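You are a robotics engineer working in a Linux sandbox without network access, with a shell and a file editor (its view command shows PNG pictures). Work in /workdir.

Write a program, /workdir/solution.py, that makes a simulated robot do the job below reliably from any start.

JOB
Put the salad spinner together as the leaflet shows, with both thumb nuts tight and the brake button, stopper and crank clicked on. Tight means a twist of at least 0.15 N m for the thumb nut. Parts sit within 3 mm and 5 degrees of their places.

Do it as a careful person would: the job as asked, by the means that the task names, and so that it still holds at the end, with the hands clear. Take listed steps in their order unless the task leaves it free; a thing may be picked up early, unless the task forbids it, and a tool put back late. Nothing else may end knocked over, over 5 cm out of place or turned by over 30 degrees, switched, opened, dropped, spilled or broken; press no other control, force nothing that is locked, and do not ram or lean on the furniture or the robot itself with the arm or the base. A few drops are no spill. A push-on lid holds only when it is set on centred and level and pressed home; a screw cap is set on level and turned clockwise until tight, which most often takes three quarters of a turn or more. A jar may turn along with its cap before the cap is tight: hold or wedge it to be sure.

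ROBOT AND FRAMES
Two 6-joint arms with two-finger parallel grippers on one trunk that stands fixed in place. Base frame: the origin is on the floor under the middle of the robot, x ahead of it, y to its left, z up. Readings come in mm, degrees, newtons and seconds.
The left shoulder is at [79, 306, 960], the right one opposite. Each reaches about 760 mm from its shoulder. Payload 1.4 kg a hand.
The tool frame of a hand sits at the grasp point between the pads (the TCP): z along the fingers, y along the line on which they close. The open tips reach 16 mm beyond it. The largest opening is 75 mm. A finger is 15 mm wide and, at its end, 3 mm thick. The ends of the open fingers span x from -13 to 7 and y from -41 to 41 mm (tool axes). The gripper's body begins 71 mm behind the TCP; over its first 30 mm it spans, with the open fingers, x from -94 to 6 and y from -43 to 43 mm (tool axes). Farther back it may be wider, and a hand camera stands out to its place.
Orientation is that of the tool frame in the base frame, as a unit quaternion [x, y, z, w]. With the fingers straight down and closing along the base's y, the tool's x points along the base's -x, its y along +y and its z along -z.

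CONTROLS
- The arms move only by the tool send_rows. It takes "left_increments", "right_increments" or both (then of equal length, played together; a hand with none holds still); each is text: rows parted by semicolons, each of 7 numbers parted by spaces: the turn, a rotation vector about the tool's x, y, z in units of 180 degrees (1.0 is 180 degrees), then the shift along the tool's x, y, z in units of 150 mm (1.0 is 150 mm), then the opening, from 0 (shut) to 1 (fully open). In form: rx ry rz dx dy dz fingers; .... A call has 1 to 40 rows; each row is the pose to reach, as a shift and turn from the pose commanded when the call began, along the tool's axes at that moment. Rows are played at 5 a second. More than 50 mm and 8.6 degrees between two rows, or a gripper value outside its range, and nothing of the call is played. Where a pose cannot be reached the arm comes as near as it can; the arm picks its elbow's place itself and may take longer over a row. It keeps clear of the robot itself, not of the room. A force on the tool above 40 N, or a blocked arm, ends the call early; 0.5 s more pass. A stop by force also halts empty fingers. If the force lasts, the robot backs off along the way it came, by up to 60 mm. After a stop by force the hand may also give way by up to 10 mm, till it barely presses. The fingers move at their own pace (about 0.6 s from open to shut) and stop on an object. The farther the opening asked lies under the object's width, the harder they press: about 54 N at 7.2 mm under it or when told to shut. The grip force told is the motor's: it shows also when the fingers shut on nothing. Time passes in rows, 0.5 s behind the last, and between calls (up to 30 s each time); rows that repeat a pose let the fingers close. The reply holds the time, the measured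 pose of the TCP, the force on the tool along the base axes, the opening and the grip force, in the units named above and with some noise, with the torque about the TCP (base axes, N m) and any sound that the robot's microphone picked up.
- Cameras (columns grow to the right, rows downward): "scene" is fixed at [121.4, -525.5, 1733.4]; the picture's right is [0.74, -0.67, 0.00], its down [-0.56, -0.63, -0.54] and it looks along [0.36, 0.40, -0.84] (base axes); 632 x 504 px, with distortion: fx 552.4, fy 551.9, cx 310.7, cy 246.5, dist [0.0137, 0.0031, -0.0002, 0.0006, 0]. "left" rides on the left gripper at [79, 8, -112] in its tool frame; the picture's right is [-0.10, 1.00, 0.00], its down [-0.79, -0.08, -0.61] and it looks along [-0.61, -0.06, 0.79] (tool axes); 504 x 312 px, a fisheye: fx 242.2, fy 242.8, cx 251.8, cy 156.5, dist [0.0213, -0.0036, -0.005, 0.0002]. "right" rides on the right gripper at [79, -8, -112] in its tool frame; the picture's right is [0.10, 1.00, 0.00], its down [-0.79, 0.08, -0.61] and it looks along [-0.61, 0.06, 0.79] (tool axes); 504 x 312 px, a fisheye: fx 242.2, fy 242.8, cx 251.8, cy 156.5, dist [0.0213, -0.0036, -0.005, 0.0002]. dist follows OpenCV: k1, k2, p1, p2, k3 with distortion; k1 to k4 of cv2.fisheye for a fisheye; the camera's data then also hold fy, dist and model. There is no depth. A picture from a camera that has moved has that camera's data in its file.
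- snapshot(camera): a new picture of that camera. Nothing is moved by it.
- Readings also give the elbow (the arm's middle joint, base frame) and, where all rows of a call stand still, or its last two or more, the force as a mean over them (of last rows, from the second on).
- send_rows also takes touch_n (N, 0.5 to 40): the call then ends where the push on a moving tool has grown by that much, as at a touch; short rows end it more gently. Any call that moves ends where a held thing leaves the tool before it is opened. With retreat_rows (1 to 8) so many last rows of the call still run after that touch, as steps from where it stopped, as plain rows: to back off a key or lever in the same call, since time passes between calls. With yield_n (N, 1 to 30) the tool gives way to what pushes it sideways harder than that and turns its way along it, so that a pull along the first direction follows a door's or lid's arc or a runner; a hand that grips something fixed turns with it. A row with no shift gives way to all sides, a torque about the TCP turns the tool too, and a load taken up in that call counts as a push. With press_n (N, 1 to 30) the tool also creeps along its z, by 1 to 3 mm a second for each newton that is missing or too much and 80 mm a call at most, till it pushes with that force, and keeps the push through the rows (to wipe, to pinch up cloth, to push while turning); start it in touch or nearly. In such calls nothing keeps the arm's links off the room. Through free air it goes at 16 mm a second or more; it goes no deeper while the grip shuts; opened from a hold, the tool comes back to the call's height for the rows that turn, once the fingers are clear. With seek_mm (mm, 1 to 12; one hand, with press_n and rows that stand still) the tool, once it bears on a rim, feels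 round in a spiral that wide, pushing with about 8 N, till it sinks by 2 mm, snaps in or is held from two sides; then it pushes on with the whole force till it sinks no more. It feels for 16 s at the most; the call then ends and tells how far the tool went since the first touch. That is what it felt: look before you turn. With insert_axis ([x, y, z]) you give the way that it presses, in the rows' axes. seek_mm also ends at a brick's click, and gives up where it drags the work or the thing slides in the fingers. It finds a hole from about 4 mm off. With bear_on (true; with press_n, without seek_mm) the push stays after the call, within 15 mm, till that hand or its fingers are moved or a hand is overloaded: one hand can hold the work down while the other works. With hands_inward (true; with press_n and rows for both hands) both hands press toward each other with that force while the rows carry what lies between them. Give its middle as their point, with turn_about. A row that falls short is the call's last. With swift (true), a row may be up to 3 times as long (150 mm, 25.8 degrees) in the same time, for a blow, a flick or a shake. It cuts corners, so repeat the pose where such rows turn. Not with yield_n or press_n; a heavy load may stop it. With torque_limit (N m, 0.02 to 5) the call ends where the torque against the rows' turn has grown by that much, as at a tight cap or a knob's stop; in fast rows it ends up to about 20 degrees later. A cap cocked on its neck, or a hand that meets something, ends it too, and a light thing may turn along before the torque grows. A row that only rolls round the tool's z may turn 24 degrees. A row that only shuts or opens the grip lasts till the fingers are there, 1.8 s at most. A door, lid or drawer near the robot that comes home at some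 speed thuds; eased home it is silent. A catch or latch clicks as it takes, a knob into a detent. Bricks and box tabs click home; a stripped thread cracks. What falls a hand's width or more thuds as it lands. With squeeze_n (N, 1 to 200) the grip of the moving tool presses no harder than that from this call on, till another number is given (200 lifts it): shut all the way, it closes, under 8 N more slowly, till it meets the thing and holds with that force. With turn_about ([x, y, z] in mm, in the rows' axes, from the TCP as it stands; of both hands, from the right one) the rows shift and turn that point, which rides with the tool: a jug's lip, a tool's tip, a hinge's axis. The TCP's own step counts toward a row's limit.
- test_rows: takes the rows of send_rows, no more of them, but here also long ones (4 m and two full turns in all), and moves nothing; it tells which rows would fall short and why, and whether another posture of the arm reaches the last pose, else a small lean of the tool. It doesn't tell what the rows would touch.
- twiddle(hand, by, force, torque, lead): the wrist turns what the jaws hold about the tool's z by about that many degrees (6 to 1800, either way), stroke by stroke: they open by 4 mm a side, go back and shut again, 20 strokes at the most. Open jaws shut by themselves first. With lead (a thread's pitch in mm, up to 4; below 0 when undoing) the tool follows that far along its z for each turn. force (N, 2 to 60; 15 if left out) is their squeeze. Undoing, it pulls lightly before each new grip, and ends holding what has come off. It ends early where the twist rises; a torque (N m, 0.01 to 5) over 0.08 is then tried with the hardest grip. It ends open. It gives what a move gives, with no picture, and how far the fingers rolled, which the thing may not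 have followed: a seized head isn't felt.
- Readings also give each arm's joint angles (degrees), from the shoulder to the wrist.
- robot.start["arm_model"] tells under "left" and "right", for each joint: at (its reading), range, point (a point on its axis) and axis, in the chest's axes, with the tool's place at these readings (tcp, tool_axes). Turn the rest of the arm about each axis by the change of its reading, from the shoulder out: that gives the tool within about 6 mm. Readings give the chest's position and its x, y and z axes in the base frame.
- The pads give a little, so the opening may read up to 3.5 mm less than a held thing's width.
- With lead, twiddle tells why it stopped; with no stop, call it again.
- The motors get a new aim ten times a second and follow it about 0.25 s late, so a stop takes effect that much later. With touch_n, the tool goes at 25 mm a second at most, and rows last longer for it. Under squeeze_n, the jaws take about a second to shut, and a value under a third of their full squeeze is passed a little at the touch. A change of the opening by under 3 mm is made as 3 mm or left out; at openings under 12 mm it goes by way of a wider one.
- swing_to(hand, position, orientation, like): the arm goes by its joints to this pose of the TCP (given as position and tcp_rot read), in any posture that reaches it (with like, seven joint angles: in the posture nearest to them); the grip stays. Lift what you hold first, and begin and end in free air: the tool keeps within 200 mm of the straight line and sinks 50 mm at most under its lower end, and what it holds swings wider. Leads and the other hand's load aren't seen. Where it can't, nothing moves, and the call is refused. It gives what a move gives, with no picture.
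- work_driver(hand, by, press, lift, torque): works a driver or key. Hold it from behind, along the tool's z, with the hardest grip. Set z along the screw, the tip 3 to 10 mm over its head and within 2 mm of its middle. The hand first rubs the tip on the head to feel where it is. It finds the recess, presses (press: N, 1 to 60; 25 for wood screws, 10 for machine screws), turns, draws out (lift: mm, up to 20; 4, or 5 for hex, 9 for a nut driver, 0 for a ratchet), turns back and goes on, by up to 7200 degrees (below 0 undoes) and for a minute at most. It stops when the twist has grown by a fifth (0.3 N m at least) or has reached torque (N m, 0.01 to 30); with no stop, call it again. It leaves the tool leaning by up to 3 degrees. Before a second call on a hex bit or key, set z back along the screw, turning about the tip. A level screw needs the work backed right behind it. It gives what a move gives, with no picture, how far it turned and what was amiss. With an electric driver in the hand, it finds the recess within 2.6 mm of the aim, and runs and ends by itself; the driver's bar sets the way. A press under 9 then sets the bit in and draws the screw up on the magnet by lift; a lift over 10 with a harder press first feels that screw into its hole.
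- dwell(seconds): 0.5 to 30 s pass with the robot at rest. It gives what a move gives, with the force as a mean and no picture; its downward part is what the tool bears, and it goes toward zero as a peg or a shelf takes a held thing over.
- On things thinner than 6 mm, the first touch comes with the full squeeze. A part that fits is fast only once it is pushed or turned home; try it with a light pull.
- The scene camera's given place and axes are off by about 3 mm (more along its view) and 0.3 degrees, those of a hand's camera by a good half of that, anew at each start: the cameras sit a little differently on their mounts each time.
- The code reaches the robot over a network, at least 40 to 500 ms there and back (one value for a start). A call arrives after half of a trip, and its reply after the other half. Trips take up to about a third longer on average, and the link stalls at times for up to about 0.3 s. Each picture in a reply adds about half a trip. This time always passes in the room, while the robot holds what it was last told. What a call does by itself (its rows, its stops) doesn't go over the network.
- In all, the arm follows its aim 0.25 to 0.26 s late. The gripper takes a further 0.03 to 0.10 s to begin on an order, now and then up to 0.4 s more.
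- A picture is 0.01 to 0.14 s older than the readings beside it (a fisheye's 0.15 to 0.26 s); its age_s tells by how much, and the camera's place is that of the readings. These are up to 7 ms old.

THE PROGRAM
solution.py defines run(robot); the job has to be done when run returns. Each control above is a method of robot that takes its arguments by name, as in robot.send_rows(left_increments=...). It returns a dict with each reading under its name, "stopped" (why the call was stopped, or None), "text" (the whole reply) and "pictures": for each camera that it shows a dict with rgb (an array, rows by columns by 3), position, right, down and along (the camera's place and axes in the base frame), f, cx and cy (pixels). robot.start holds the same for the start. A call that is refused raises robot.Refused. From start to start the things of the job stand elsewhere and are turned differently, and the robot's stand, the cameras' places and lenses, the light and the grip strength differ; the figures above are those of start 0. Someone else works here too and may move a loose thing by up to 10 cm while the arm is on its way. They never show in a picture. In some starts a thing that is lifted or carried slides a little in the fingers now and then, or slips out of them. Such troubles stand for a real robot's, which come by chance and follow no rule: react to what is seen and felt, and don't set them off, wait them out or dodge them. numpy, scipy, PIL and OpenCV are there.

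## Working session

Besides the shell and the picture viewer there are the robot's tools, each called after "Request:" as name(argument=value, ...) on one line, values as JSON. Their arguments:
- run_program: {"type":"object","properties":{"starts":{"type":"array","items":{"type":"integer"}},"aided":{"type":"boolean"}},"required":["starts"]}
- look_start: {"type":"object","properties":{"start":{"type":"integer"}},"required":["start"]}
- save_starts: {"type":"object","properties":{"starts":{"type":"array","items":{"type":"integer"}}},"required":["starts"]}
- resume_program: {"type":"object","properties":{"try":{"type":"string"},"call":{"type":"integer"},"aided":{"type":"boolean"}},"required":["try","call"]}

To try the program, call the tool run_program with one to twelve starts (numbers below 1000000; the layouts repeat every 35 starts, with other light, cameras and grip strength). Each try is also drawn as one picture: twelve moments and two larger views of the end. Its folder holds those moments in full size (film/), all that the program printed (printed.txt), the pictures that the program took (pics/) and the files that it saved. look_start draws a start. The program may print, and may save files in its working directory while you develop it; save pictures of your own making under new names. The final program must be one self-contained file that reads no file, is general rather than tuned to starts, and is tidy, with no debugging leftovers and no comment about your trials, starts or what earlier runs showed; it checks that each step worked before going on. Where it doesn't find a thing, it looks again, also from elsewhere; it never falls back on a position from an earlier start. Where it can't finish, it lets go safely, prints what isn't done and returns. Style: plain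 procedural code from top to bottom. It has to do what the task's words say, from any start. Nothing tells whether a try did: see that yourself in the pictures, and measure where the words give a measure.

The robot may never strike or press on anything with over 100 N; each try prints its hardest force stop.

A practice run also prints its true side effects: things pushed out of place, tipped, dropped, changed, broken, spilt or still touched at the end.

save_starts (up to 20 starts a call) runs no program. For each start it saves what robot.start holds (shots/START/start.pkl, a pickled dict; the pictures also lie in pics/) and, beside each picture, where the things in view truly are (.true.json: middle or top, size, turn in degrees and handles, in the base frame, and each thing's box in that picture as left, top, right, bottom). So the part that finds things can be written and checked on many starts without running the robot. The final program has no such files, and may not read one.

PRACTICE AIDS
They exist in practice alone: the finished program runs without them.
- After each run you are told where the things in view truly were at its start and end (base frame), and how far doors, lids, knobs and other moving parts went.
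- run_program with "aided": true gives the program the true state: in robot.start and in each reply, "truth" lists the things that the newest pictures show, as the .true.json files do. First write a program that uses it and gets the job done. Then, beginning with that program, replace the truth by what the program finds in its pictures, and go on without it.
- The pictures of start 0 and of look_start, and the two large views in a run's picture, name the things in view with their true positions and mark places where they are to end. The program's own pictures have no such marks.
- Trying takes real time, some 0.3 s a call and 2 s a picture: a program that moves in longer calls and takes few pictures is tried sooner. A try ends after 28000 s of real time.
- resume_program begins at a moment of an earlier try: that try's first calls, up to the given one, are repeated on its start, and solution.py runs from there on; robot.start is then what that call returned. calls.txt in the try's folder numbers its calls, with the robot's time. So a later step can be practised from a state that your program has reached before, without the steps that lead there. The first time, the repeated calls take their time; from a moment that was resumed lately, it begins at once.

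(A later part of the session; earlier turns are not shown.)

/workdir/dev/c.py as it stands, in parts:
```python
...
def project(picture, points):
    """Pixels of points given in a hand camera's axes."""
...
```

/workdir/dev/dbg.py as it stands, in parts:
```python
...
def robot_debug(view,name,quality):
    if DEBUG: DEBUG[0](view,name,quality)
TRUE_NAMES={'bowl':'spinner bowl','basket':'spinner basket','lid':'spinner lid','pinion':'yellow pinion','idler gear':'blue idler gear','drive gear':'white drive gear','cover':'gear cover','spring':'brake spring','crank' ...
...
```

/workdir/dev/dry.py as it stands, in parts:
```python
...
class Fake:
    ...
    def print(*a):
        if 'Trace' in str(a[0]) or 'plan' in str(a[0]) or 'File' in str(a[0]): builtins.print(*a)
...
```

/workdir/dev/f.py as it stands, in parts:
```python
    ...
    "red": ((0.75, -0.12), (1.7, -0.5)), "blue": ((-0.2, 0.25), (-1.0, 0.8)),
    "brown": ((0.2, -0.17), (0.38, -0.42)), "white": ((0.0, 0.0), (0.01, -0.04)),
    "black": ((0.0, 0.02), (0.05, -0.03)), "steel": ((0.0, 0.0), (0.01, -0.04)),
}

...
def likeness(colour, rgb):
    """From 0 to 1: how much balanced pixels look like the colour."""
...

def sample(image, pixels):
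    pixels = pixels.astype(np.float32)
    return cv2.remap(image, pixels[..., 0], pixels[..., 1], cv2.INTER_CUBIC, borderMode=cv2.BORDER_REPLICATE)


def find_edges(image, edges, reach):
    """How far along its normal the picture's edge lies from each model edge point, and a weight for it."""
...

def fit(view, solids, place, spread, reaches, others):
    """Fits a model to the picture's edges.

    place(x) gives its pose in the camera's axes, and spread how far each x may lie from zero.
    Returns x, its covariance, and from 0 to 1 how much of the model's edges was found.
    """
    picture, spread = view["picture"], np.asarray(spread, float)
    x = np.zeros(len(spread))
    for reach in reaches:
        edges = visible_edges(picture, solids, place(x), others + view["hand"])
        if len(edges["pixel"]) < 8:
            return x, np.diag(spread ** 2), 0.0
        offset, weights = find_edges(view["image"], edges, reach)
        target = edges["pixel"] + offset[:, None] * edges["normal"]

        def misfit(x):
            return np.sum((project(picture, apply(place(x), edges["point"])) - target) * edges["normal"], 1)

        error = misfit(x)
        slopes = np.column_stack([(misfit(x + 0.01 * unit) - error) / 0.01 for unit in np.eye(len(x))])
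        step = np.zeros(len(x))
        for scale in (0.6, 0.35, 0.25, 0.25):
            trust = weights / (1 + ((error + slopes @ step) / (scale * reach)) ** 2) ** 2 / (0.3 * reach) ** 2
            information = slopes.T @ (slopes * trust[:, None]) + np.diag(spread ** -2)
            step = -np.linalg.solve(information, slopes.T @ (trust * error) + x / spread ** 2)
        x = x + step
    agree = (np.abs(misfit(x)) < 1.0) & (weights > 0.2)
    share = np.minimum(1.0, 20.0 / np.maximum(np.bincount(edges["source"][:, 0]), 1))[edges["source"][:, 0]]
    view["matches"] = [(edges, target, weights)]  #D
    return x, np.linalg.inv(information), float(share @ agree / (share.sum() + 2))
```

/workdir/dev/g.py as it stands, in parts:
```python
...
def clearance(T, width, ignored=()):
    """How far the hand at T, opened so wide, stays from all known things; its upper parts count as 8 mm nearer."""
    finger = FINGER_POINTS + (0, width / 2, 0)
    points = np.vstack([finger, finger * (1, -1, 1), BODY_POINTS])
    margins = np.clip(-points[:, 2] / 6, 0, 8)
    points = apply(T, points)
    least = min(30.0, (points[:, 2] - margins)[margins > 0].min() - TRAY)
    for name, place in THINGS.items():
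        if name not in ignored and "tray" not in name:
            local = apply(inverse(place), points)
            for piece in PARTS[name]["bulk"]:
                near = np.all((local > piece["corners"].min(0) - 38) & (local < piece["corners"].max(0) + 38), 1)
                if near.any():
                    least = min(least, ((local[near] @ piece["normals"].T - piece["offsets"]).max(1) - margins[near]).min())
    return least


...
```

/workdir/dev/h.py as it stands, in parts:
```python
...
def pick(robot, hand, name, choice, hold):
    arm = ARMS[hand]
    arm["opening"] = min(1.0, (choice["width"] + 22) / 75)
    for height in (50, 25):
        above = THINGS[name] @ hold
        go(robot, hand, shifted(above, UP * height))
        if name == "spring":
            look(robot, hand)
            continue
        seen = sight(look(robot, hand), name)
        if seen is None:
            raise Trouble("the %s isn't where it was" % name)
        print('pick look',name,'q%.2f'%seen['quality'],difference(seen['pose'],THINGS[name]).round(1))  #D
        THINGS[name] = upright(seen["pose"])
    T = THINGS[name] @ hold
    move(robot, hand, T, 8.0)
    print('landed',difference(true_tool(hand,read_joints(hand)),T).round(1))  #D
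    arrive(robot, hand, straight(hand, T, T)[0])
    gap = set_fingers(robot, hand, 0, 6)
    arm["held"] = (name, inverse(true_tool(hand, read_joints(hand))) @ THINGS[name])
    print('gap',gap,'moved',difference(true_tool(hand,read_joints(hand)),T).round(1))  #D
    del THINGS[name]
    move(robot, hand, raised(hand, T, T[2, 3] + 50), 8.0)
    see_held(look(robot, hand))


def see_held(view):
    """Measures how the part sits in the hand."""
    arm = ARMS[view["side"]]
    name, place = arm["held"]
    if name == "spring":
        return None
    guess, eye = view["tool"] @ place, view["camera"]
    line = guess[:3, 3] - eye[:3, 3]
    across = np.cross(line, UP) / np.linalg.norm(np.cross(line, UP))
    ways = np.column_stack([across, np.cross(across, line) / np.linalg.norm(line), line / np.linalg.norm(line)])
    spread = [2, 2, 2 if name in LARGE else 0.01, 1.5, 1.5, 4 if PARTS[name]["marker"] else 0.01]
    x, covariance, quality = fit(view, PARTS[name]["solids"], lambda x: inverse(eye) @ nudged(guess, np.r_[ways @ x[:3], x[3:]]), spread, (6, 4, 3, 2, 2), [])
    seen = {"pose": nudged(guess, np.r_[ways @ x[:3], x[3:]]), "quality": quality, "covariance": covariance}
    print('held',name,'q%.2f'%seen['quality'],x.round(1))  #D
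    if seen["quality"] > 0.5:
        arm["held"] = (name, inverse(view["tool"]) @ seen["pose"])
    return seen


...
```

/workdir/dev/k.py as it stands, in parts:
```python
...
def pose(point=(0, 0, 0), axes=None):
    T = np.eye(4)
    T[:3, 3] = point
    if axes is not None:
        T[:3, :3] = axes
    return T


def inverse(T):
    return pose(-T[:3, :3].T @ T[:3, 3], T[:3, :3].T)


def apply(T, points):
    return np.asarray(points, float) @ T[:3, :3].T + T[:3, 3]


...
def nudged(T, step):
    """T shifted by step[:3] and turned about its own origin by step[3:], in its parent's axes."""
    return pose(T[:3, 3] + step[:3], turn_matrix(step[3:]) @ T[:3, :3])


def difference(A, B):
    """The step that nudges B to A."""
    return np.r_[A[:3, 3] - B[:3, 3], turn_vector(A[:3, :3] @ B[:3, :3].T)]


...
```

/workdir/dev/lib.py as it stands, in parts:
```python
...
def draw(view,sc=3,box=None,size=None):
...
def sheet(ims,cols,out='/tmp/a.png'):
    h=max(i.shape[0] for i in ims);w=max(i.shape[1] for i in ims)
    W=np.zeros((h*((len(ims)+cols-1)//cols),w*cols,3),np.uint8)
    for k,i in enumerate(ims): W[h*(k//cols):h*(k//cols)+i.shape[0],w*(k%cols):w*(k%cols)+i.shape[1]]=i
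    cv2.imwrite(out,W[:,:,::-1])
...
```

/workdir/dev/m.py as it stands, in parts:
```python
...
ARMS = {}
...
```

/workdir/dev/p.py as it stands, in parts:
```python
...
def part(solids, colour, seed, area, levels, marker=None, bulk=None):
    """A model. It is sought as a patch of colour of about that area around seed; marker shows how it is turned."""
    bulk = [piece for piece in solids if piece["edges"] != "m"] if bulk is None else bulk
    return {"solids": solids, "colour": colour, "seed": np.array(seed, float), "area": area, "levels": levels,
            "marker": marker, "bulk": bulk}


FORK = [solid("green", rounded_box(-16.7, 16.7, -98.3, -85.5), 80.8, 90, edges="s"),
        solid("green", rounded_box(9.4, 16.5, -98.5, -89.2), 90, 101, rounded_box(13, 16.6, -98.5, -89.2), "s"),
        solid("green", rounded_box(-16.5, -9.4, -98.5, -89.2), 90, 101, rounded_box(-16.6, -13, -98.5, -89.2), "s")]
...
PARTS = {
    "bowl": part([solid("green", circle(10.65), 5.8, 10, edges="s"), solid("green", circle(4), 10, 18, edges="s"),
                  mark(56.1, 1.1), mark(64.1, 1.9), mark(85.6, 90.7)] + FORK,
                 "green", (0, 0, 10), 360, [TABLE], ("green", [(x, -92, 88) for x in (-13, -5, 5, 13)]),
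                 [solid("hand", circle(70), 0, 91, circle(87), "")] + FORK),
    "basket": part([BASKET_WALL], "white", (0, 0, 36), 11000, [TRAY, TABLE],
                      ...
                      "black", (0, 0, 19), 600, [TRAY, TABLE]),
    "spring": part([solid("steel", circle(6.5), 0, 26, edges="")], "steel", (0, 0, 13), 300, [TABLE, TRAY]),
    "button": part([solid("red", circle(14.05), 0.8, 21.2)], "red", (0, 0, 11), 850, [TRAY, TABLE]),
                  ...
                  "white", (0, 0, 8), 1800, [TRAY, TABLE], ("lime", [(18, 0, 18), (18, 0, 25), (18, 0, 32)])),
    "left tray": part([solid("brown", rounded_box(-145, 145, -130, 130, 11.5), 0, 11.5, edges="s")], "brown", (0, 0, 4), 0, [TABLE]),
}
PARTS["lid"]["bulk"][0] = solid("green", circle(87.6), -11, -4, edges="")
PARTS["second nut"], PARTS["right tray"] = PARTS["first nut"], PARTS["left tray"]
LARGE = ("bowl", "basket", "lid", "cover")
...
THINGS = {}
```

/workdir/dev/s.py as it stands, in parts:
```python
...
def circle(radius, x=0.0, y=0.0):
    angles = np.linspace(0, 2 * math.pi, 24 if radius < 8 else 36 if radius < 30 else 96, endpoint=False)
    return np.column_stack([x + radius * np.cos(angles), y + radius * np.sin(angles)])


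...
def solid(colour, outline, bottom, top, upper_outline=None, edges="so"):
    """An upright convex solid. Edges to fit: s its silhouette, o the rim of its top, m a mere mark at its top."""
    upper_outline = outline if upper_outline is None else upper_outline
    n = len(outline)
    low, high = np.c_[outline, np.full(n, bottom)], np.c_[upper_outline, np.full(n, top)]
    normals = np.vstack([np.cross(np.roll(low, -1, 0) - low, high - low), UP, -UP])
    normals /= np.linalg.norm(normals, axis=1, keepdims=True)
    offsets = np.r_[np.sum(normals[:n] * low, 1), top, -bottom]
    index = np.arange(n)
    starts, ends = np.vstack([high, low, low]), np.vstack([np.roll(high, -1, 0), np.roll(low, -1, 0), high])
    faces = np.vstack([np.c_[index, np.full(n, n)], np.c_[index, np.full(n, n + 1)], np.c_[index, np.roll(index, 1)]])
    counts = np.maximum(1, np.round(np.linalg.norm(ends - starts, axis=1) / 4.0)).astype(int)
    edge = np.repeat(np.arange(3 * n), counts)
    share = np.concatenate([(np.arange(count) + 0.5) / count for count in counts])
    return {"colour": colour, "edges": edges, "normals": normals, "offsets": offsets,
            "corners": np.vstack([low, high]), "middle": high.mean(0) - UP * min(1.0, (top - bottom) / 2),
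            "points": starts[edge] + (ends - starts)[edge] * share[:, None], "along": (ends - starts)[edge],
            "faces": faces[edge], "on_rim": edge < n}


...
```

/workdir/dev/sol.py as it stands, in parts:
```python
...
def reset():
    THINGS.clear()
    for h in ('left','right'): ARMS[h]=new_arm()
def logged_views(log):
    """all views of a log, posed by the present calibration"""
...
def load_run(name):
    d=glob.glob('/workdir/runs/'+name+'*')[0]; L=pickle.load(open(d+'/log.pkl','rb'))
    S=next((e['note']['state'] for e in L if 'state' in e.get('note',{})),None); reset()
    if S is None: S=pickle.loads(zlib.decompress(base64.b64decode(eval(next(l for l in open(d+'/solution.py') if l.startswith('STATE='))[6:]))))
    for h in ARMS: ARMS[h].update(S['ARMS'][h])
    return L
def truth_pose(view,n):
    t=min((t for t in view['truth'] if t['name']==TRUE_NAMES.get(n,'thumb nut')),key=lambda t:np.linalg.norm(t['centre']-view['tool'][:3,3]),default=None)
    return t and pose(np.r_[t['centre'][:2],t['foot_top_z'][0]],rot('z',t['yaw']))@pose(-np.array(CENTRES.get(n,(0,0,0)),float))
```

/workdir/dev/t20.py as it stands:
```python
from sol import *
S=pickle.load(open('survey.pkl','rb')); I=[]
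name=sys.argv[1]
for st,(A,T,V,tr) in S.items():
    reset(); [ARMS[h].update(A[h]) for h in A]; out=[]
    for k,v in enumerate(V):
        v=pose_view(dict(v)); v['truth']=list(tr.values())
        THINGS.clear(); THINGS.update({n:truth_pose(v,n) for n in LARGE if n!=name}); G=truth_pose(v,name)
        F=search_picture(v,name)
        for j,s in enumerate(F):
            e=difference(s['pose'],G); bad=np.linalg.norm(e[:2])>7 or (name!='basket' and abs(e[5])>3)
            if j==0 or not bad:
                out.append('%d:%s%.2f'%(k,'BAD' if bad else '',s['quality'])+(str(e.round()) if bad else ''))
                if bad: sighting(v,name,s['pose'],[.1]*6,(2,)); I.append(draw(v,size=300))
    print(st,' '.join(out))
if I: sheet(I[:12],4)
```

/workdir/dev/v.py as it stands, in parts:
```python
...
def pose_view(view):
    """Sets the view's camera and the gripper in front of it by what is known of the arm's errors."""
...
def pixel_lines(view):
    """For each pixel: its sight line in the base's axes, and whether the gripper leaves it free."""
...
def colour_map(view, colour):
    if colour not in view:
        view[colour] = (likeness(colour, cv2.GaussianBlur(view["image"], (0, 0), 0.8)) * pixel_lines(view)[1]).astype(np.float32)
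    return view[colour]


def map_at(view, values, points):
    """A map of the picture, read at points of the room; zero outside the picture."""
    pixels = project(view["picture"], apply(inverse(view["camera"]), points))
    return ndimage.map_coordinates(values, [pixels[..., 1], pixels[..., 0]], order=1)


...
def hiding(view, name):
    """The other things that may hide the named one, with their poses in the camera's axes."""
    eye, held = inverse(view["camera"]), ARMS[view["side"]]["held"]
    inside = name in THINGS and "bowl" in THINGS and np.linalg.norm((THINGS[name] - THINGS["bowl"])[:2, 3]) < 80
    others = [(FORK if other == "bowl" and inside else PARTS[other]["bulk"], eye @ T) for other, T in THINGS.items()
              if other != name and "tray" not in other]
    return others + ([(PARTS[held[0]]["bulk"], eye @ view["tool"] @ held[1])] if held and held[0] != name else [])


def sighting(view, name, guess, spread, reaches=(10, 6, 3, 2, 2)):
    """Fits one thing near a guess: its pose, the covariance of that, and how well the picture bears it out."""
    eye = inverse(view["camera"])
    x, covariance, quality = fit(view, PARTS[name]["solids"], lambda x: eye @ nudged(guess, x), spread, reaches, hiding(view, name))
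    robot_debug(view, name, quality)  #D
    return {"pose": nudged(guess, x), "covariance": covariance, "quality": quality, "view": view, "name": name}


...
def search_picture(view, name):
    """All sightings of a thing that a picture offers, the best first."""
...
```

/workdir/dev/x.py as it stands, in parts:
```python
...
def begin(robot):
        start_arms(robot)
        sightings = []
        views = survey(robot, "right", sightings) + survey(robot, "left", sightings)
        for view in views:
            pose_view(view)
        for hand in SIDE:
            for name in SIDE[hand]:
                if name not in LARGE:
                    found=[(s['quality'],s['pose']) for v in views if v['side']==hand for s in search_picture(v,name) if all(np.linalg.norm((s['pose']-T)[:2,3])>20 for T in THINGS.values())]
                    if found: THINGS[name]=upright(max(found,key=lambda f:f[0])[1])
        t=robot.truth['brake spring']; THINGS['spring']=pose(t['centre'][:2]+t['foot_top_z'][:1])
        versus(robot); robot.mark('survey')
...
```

View /tmp/b.png

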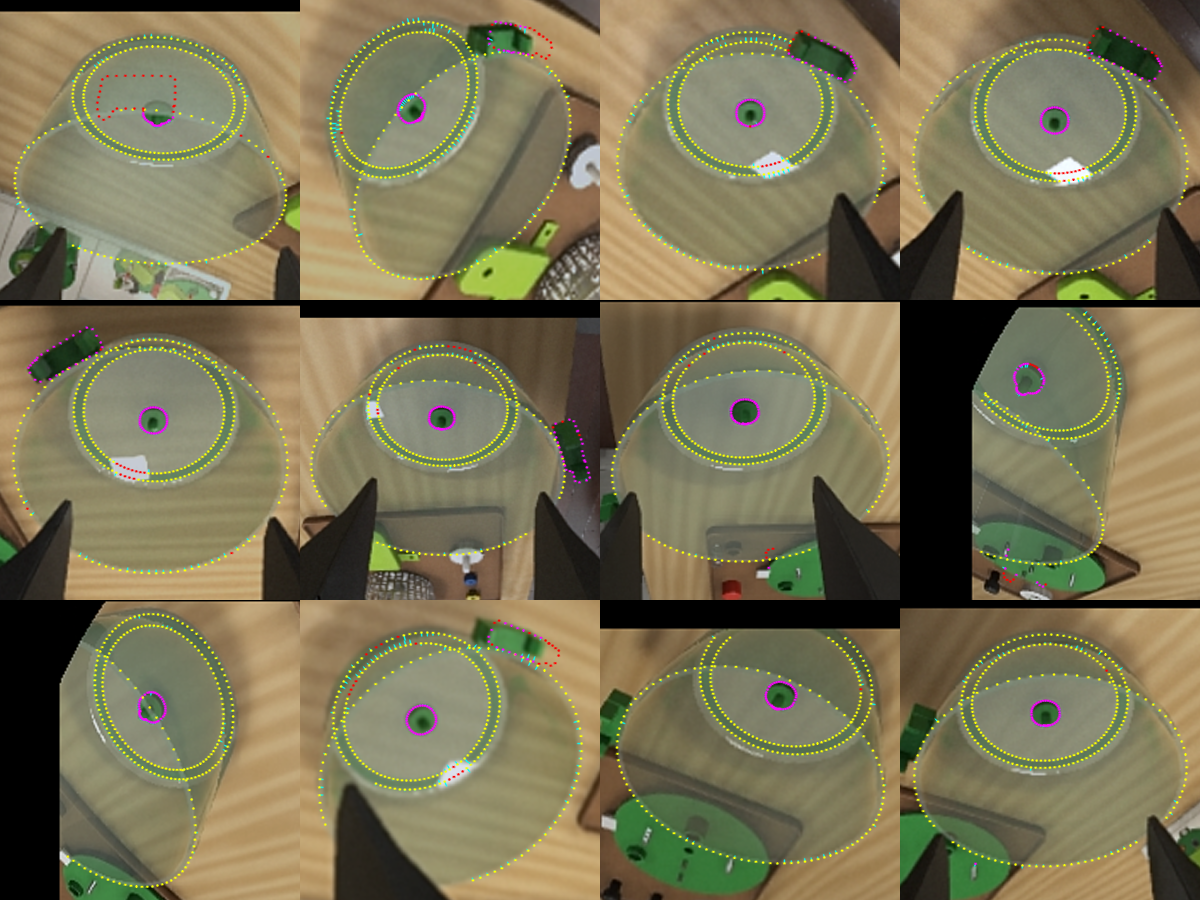

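```bash
cd /workdir/dev; cat > t21.py <<'EOF'
from sol import *
S=pickle.load(open('survey.pkl','rb')); I=[]
for st,(A,T,V,tr) in S.items():
    reset(); [ARMS[h].update(A[h]) for h in A]; row=[]
    for k,v in enumerate(V):
        v=pose_view(dict(v)); c=apply(inverse(v['camera']),tr['brake spring']['centre']); p=project(v['picture'],c)
        if map_at(v,pixel_lines(v)[1].astype('f'),[tr['brake spring']['centre']])[0]>.9:
            im=cv2.getRectSubPix(v['image'],(40,40),tuple(p)); im=cv2.resize(np.clip(im,0,255).astype(np.uint8),None,fx=4,fy=4,interpolation=cv2.INTER_CUBIC)
            cv2.putText(im,'%d %d'%(k,np.linalg.norm(c)),(2,12),0,.4,(255,255,0)); row.append((np.linalg.norm(c),im))
    row=[r[1] for r in sorted(row,key=lambda r:r[0])][:8]; I+=row+[row[0]*0]*(8-len(row))
sheet(I,8)
EOF
python3 t21.py
```

```text
(no output)
```

View /tmp/a.png

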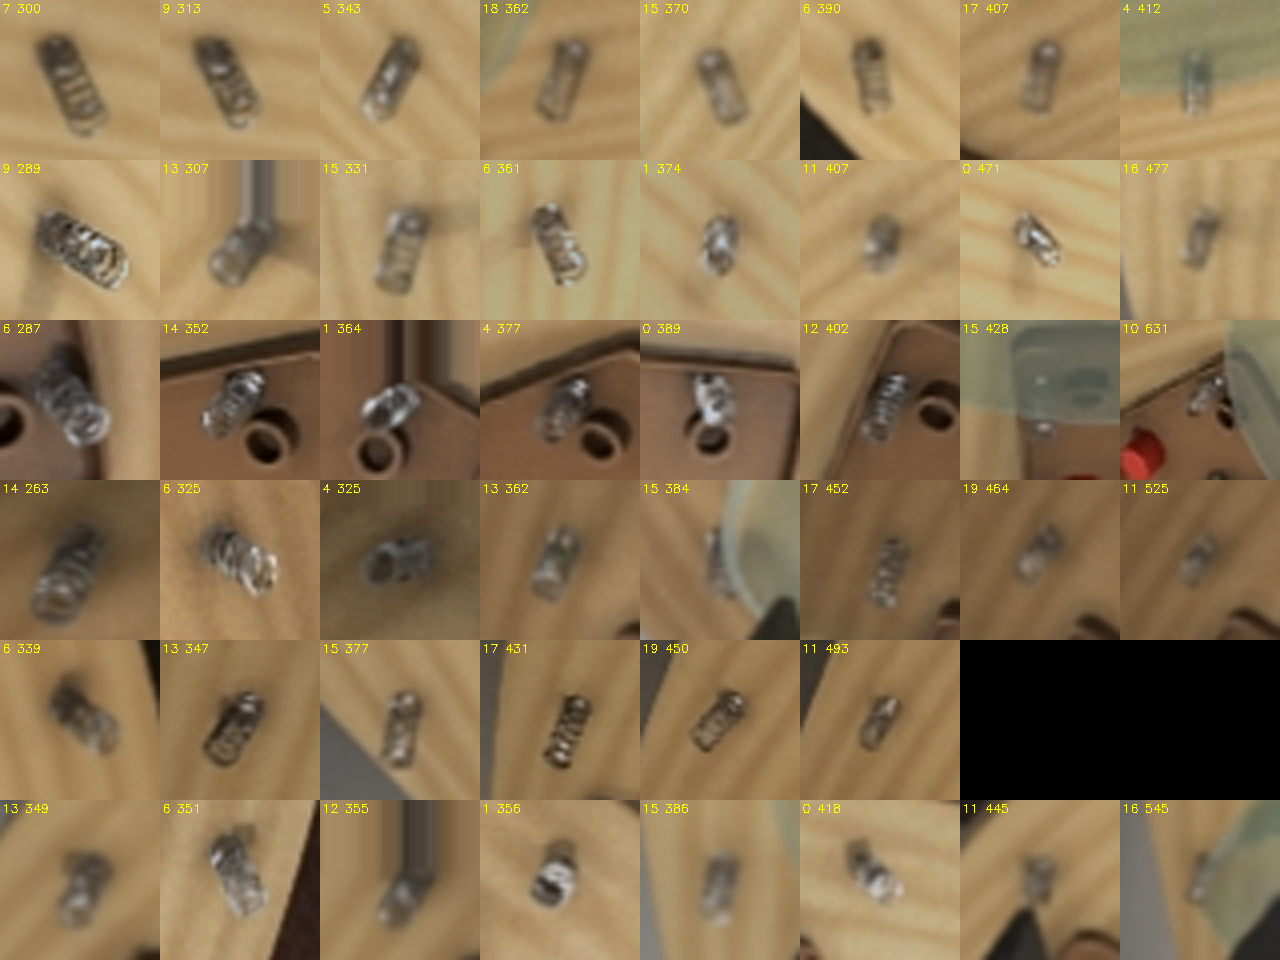

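```bash
cd /workdir/dev; cat > t22.py <<'EOF'
from sol import *
def grey_specks(image):
    logs=np.log(cv2.GaussianBlur(image,(0,0),0.6)+8.0)
    tint=np.stack([logs[...,0]-logs[...,1],logs[...,2]-logs[...,1]],-1)
    ground=np.stack([cv2.medianBlur(np.clip(128+80*tint[...,k],0,255).astype(np.uint8),41) for k in range(2)],-1)/80.0-1.6
    depth=np.linalg.norm(ground,axis=2)
    loss=(depth-np.sum(tint*ground,-1)/np.maximum(depth,1e-3))/np.maximum(depth,0.3)
    loss=cv2.morphologyEx(np.clip(loss,0,1).astype(np.float32),cv2.MORPH_CLOSE,cv2.getStructuringElement(cv2.MORPH_ELLIPSE,(7,7)))
    return loss
S=pickle.load(open('survey.pkl','rb')); I=[]
def add(v,c):
    c=apply(inverse(v['camera']),c); p=project(v['picture'],c)
    for im in (v['image'],np.repeat(grey_specks(v['image'])[...,None],3,2)*255):
        im=cv2.getRectSubPix(im,(60,60),tuple(p)); I.append(cv2.resize(np.clip(im,0,255).astype(np.uint8),None,fx=2.5,fy=2.5,interpolation=cv2.INTER_CUBIC))
for st,(A,T,V,tr) in S.items():
    reset(); [ARMS[h].update(A[h]) for h in A]; row=[]
    for k,v in enumerate(V):
        v=pose_view(dict(v))
        if map_at(v,pixel_lines(v)[1].astype('f'),[tr['brake spring']['centre']])[0]>.9: row.append((np.linalg.norm(tr['brake spring']['centre']-v['camera'][:3,3]),k,v))
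    for _,_,v in sorted(row)[:4:2]: add(v,tr['brake spring']['centre'])
for v in logged_views(load_run('028'))[:13]:
    t=[t for t in v['truth'] if t['name']=='brake spring']
    if t: add(v,t[0]['centre'])
sheet(I,8)
EOF
python3 t22.py
```

```text
(no output)
```

View /tmp/a.png

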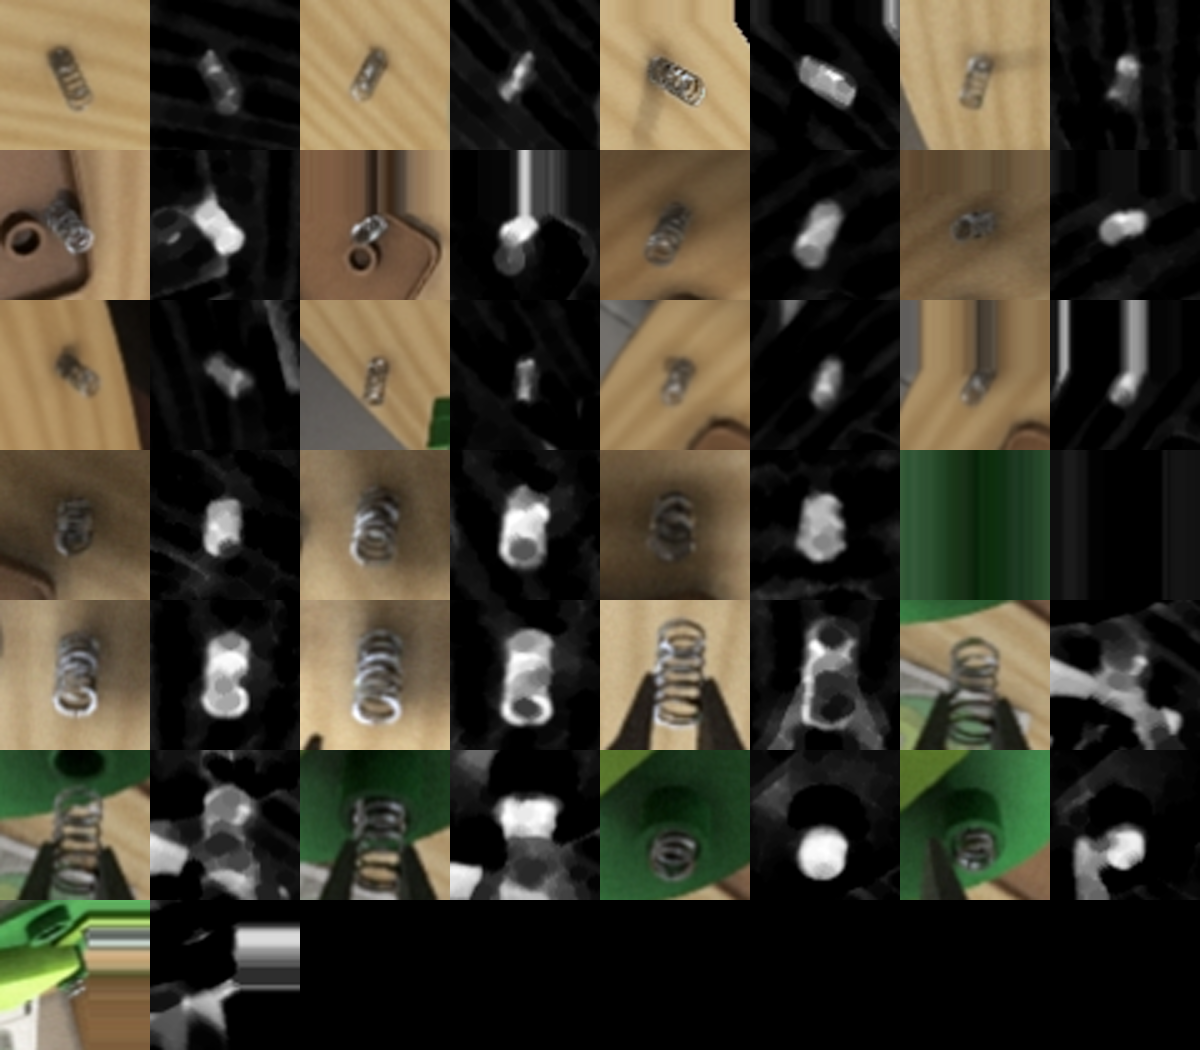

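```bash
cd /workdir/dev; cat > t23.py <<'EOF'
from sol import *
from scipy.optimize import minimize
def ridges(image):
    logs=np.log(image+20.0); 
    xx,xy,yy=(ndimage.gaussian_filter(logs,(0.9,0.9,0),order=o) for o in ((0,2,0),(1,1,0),(2,0,0)))
    return xx,xy,yy
V=[v for v in logged_views(load_run('028'))[:9]+logged_views(load_run('027')) if any(t['name']=='brake spring' for t in v['truth'])]
V=[v for v in V if np.linalg.norm(truth_pose(v,'spring')[:3,3]-v['camera'][:3,3])<215]
def helix(P):
    r,z0,z1,turns,ph=P; a=np.linspace(0,2*np.pi*turns,160)
    H=np.c_[r*np.cos(a+ph),r*np.sin(a+ph),np.linspace(z0,z1,160)]
    return H
def score(v,T,H,shift):
    p=project(v['picture'],apply(inverse(v['camera'])@T,H)); t=np.gradient(p,axis=0); t/=np.linalg.norm(t,axis=1,keepdims=True); n=t[:,::-1]*[1,-1]
    p=p[None]+shift[:,None]
    xx,xy,yy=(sample(m,p) for m in v['r']); c=xx*n[:,0,None]**2+2*xy*(n[:,0]*n[:,1])[:,None]+yy*n[:,1,None]**2
    return np.sqrt(np.linalg.norm(c,axis=2)).mean(1)
for v in V: v['r']=ridges(v['image']); v['T']=truth_pose(v,'spring')
G=np.array([(x,y) for x in np.arange(-5,5.1,.5) for y in np.arange(-6,6.1,.5)])
res=[]
for turns in (4,4.5,5,5.5,6,-4,-4.5,-5,-5.5,-6):
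    for ph in np.radians(np.arange(0,360,45)):
        for r in (5.4,5.9):
            H=helix((r,.7,25.3,turns,ph)); res.append((np.mean([score(v,v['T'],H,G).max() for v in V[::2]]),turns,np.degrees(ph),r))
res.sort(reverse=True); print(np.array(res[:12]))
_,turns,ph,r=res[0]; H=helix((r,.7,25.3,turns,np.radians(ph))); I=[]
for v in V[:12]:
    s=score(v,v['T'],H,G); p=project(v['picture'],apply(inverse(v['camera'])@v['T'],H))+G[s.argmax()]; c=p.mean(0); sc=6
    im=cv2.warpAffine(np.clip(v['image'],0,255).astype(np.uint8),np.array([[sc,0,150-sc*c[0]],[0,sc,150-sc*c[1]]]),(300,300),flags=cv2.INTER_CUBIC)
    for q in p[::2]: cv2.circle(im,tuple(((q-c)*sc+150).astype(int)),1,(255,0,0),-1)
    I.append(im); print(G[s.argmax()],s.max().round(3),np.median(s).round(3))
sheet(I,4)
EOF
python3 t23.py
```

```text
[[  0.42   5.   135.     5.4 ]
 [  0.42   5.   180.     5.4 ]
 [  0.41   5.   225.     5.4 ]
 [  0.41   5.     0.     5.4 ]
 [  0.41   5.   315.     5.4 ]
 [  0.41   4.   180.     5.4 ]
 [  0.41   5.   270.     5.4 ]
 [  0.41   5.    90.     5.4 ]
 [  0.41   4.   135.     5.4 ]
 [  0.41   5.    45.     5.4 ]
 [  0.41   4.   270.     5.4 ]
 [  0.41   4.   225.     5.4 ]]
[0. 1.] 0.409 0.318
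[ 0.5 -1. ] 0.364 0.298
[0.5 0.5] 0.407 0.307
[1. 2.] 0.412 0.33
[2.5 1. ] 0.508 0.379
[-1.  6.] 0.397 0.316
[1.  5.5] 0.413 0.34
[0. 1.] 0.422 0.32
[-2.5 -1. ] 0.33 0.272
[1.5 2. ] 0.378 0.309
[1.  2.5] 0.443 0.331
[2.5 2. ] 0.509 0.378
```

View /tmp/a.png

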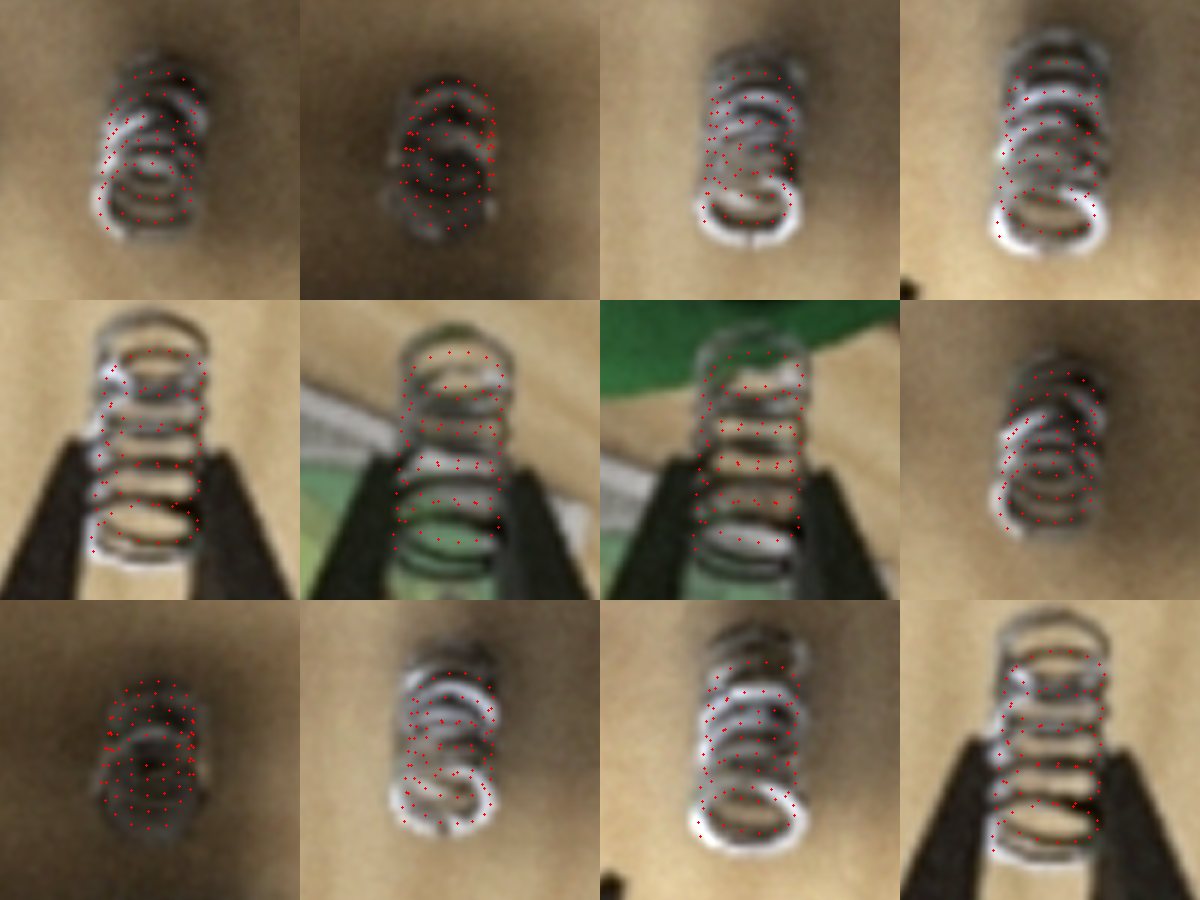

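```bash
cd /workdir/dev; python3 - <<'EOF'
s=open('f.py').read()
s=s.replace('''    "brown": ((0.2, -0.17), (0.38, -0.42)), "white": ((0.0, 0.0), (0.01, -0.04)),
    "black": ((0.0, 0.02), (0.05, -0.03)), "steel": ((0.0, 0.0), (0.01, -0.04)),
''','''    "white": ((0.0, 0.0), (0.01, -0.04)), "black": ((0.0, 0.02), (0.05, -0.03)), "steel": ((0.0, 0.0), (0.01, -0.04)),
''')
s=s.replace('''def sample(image, pixels):''','''def grey_specks(image):
    """From 0 to 1: how much greyer a small spot is than the coloured ground around it."""
    logs = np.log(cv2.GaussianBlur(image, (0, 0), 0.6) + 8.0)
    tint = logs[..., ::2] - logs[..., 1:2]
    ground = np.dstack([cv2.medianBlur(np.clip(128 + 80 * tint[..., k], 0, 255).astype(np.uint8), 41) for k in (0, 1)]) / 80.0 - 1.6
    depth = np.maximum(np.linalg.norm(ground, axis=2), 1e-3)
    loss = (depth - np.sum(tint * ground, 2) / depth) / np.maximum(depth, 0.3)
    return cv2.morphologyEx(np.clip(2.5 * loss, 0, 1), cv2.MORPH_CLOSE, cv2.getStructuringElement(cv2.MORPH_ELLIPSE, (7, 7)))


def sample(image, pixels):''')
s=s.replace('''def fit(view, solids''','''def find_wire(image, edges, reach):
    """The same for a coil: its whole outline is shifted to where thin detail gives way to plain ground."""
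    logs = np.clip(80 * np.log(image / 20.0 + 1), 0, 255)
    detail = np.minimum(np.linalg.norm(logs - cv2.medianBlur(logs.astype(np.uint8), 11), axis=2), 25.0)
    steps = np.arange(-reach, reach + 0.1, reach / 8)
    shifts = np.array([(x, y) for x in steps for y in steps])
    inner, outer = (sample(detail, shifts[:, None] + edges["pixel"] + step * edges["normal"]) for step in (-1.0, 1.5))
    best = (inner - outer).mean(1).argmax()
    return edges["normal"] @ shifts[best], np.clip((inner[best] - 1.5 * outer[best]) / 10.0, 0, 1)


def fit(view, solids''')
s=s.replace('''    Returns x, its covariance, and from 0 to 1 how much of the model's edges was found.
''','''    Returns x, its covariance, from 0 to 1 how much of the model's edges was found, and which of its key edges were.
''').replace("return x, np.diag(spread ** 2), 0.0","return x, np.diag(spread ** 2), 0.0, np.zeros(0)")
s=s.replace('''offset, weights = find_edges(view["image"], edges, reach)''','''offset, weights = (find_wire if solids[0]["colour"] == "wire" else find_edges)(view["image"], edges, reach)''')
s=s.replace('''    return x, np.linalg.inv(information), float(share @ agree / (share.sum() + 2))''','''    key = np.array(["k" in piece["edges"] for piece in solids])[edges["source"][:, 0]]
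    return x, np.linalg.inv(information), float(share @ agree / (share.sum() + 2)), agree[key]''')
open('f.py','w').write(s)
s=open('s.py').read()
s=s.replace('''"""An upright convex solid. Edges to fit: s its silhouette, o the rim of its top, m a mere mark at its top."""''','''"""An upright convex solid.

    Edges to fit: s its silhouette, o the rim of its top, m a mere mark at its top; k if they are key to the thing's turn.
    """''')
open('s.py','w').write(s)
s=open('p.py').read()
s=s.replace('80.8, 90, edges="s")','80.8, 90, edges="sk")').replace('-89.2), "s")','-89.2), "sk")')
s=s.replace('''part([solid("steel", circle(6.5), 0, 26, edges="")], "steel"''','''part([solid("wire", circle(6.5), 0, 26, edges="s")], "wire"''')
a=s.index('    "left tray"'); b=s.index('}\nPARTS["lid"]')
s=s[:a]+s[b:]
s=s.replace('''PARTS["second nut"], PARTS["right tray"] = PARTS["first nut"], PARTS["left tray"]''','''PARTS["second nut"] = PARTS["first nut"]''')
open('p.py','w').write(s)
s=open('v.py').read()
s=s.replace('''        view[colour] = (likeness(colour, cv2.GaussianBlur(view["image"], (0, 0), 0.8)) * pixel_lines(view)[1]).astype(np.float32)''','''        values = grey_specks(view["image"]) if colour == "wire" else likeness(colour, cv2.GaussianBlur(view["image"], (0, 0), 0.8))
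        view[colour] = (values * pixel_lines(view)[1]).astype(np.float32)''')
s=s.replace(''' for other, T in THINGS.items()
              if other != name and "tray" not in other]''',''' for other, T in THINGS.items()
              if other != name]''')
s=s.replace('''    x, covariance, quality = fit(view, PARTS[name]["solids"], lambda x: eye @ nudged(guess, x), spread, reaches, hiding(view, name))
    robot_debug(view, name, quality)  #D
''','''    x, covariance, quality, key = fit(view, PARTS[name]["solids"], lambda x: eye @ nudged(guess, x), spread, reaches, hiding(view, name))
    if name == "bowl" and key.sum() < max(12, 0.55 * len(key)):
        quality = 0.0
    view["key"] = key  #D
''')
open('v.py','w').write(s)
s=open('g.py').read()
s=s.replace(''' and "tray" not in name:''',''':''')
open('g.py','w').write(s)
s=open('h.py').read()
s=s.replace('''    if name == "spring":
        return None
''','').replace("x, covariance, quality = fit(","x, covariance, quality, _ = fit(")
open('h.py','w').write(s)
EOF
python3 t20.py bowl
cat > t24.py <<'EOF'
from sol import *
S=pickle.load(open('survey.pkl','rb')); I=[]; J=[]
for st,(A,T,V,tr) in S.items():
    reset(); [ARMS[h].update(A[h]) for h in A]; out=[]
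    for k,v in enumerate(V):
        v=pose_view(dict(v)); v['truth']=list(tr.values())
        THINGS.clear(); THINGS.update({n:truth_pose(v,n) for n in PARTS if n in TRUE_NAMES and n!='spring'}); G=truth_pose(v,'spring')
        for n,m in (('first nut','nutA'),('second nut','nutB')): THINGS[n]=pose(tr[m]['centre'][:2]+[744])
        for s in search_picture(v,'spring'):
            e=difference(s['pose'],G); bad=np.linalg.norm(e[:2])>15
            out.append('%d:%s%.2f'%(k,'BAD' if bad else '',s['quality'])+str((s['pose'][:2,3] if bad else e[:2]).round()))
            sighting(v,'spring',s['pose'],[.1]*6,(2,)); (I if bad else J).append(draw(v,size=150))
    print(st,' '.join(out))
K=[]
for v in logged_views(load_run('028'))[:11]:
    if not any(t['name']=='brake spring' for t in v['truth']): continue
    G=truth_pose(v,'spring'); THINGS.clear()
    if G[2,3]>830: THINGS['lid']=truth_pose(v,'lid')
    s=sighting(v,'spring',G,[3,3,.01,.01,.01,.01],(6,4,3,2,2)); print(round(s['quality'],2),difference(s['pose'],G)[:2].round(1))
    if 'matches' in v: K.append(draw(v,size=150))
sheet(J[:16]+I[:16]+K,8)
EOF
python3 t24.py
```

```text
0 0:0.83 1:0.83 4:0.88 5:0.75 11:0.83 12:0.78 13:0.83 14:0.76
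31 2:0.82 12:0.90 13:0.81 14:0.82
6 1:BAD0.81[ 8. -2. -1. -0.  0. -1.] 3:BAD0.83[ 7.  0.  1.  0.  0. -1.] 4:BAD0.85[ 9. -1. -0.  0.  0. -1.] 5:BAD0.85[ 9. -0.  1.  0.  0. -1.] 10:0.87 11:0.88 13:0.91 14:0.82 16:0.84
18 0:0.81 1:0.94 3:0.84 4:0.97 5:0.79 13:0.91 18:0.79
26 3:0.81 4:0.91 5:0.79 12:0.85 13:0.85 14:0.87
10 4:0.79 14:0.75 15:0.84
0 0:BAD0.68[ 283. -147.] 0:BAD0.68[ 283. -147.] 3:BAD0.61[ 518. -380.] 4:0.82[-0. -1.] 4:BAD0.61[ 342. -286.] 5:0.78[ 2. -2.] 6:0.81[ 1. -5.] 7:0.73[ 2. -1.] 8:BAD0.64[ 570. -373.] 9:0.76[ 1. -5.] 10:BAD0.69[321. 256.] 15:0.86[ 2. -3.] 17:0.81[-1.  3.] 18:0.83[0. 2.]
31 1:0.88[2. 1.] 1:BAD0.71[ 460. -180.] 1:BAD0.65[ 512. -236.] 2:BAD0.64[ 649. -185.] 6:0.83[1. 3.] 6:BAD0.69[ 562. -258.] 9:0.83[2. 2.] 9:BAD0.73[ 647. -188.] 11:0.63[2. 0.] 13:0.65[ 2. -0.] 14:BAD0.78[ 561. -213.] 14:BAD0.62[ 517. -234.] 14:BAD0.61[ 653. -190.] 15:0.71[ 1. -5.] 17:BAD0.61[541. 278.]
6 0:BAD0.71[ 304. -500.] 1:BAD0.66[ 481. -253.] 2:BAD0.61[527. 192.] 3:BAD0.73[ 530. -230.] 4:BAD0.67[313. -96.] 6:BAD0.63[ 529. -235.] 7:BAD0.64[ 527. -231.] 8:BAD0.61[ 527. -230.] 9:BAD0.61[ 622. -223.] 10:BAD0.61[366. 256.] 12:0.66[ 3. -6.] 12:BAD0.64[546. -26.] 13:BAD0.66[ 309. -137.] 14:BAD0.67[306. 147.] 14:BAD0.66[ 479. -250.] 15:BAD0.62[285.  90.] 18:BAD0.74[434. 236.]
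18 0:BAD0.83[ 433. -378.] 3:BAD0.69[ 426. -430.] 3:BAD0.68[ 527. -384.] 3:BAD0.65[ 436. -380.] 4:BAD0.85[497. -71.] 4:0.76[ 0. -2.] 4:BAD0.68[ 388. -390.] 4:BAD0.67[ 435. -380.] 4:BAD0.63[ 210. -344.] 6:0.83[-0. -1.] 8:BAD0.63[ 663. -221.] 9:BAD0.75[ 390. -399.] 9:BAD0.62[ 421. -433.] 13:0.86[-1. -2.] 14:0.76[ 1. -5.] 15:BAD0.61[ 692. -120.] 16:BAD0.75[290. 170.] 18:BAD0.90[ 532. -136.] 18:BAD0.83[294. 172.] 18:BAD0.70[ 428. -108.] 18:BAD0.61[456.  94.] 19:BAD0.88[307.  79.]
26 0:BAD0.66[ 352. -394.] 0:BAD0.63[ 395. -365.] 3:BAD0.63[ 490. -356.] 4:BAD0.64[ 348. -380.] 6:BAD0.86[ 644. -233.] 6:BAD0.65[ 346. -385.] 6:0.63[-1.  1.] 7:BAD0.62[ 395. -365.] 8:BAD0.82[ 378. -533.] 8:BAD0.61[ 698. -191.] 9:BAD0.71[ 396. -416.] 9:BAD0.67[ 355. -389.] 13:0.83[-1. -5.] 14:BAD0.64[ 402. -375.] 14:BAD0.62[ 353. -389.] 15:0.71[ 0. -4.] 15:BAD0.61[ 729. -100.] 18:BAD0.64[292. 197.] 19:BAD0.66[484. 380.]
10 0:0.71[-1. -3.] 1:0.76[ 0. -2.] 1:BAD0.68[ 468. -156.] 1:BAD0.64[ 512. -218.] 4:BAD0.70[ 511. -216.] 6:0.81[ 2. -3.] 6:BAD0.65[ 555. -250.] 7:BAD0.61[ 559. -200.] 8:BAD0.69[ 553. -249.] 8:BAD0.61[ 556. -197.] 9:BAD0.79[ 559. -201.] 12:0.74[ 4. -2.] 13:0.81[ 4. -2.] 14:BAD0.68[ 562. -205.] 14:BAD0.62[ 513. -217.] 15:0.83[-0. -6.] 19:BAD0.65[614. 292.]
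0.71 [ 0.2 -0.3]
0.63 [-0.   0.1]
0.76 [-0.5 -0.8]
0.0 [0. 0.]
0.73 [-0.6 -1. ]
0.68 [-0.8  0.3]
0.82 [-1.4 -0.7]
0.68 [5.7 3.8]
0.73 [4.  3.8]
0.38 [-1.7 -0.9]
0.78 [4.3 3.2]
```

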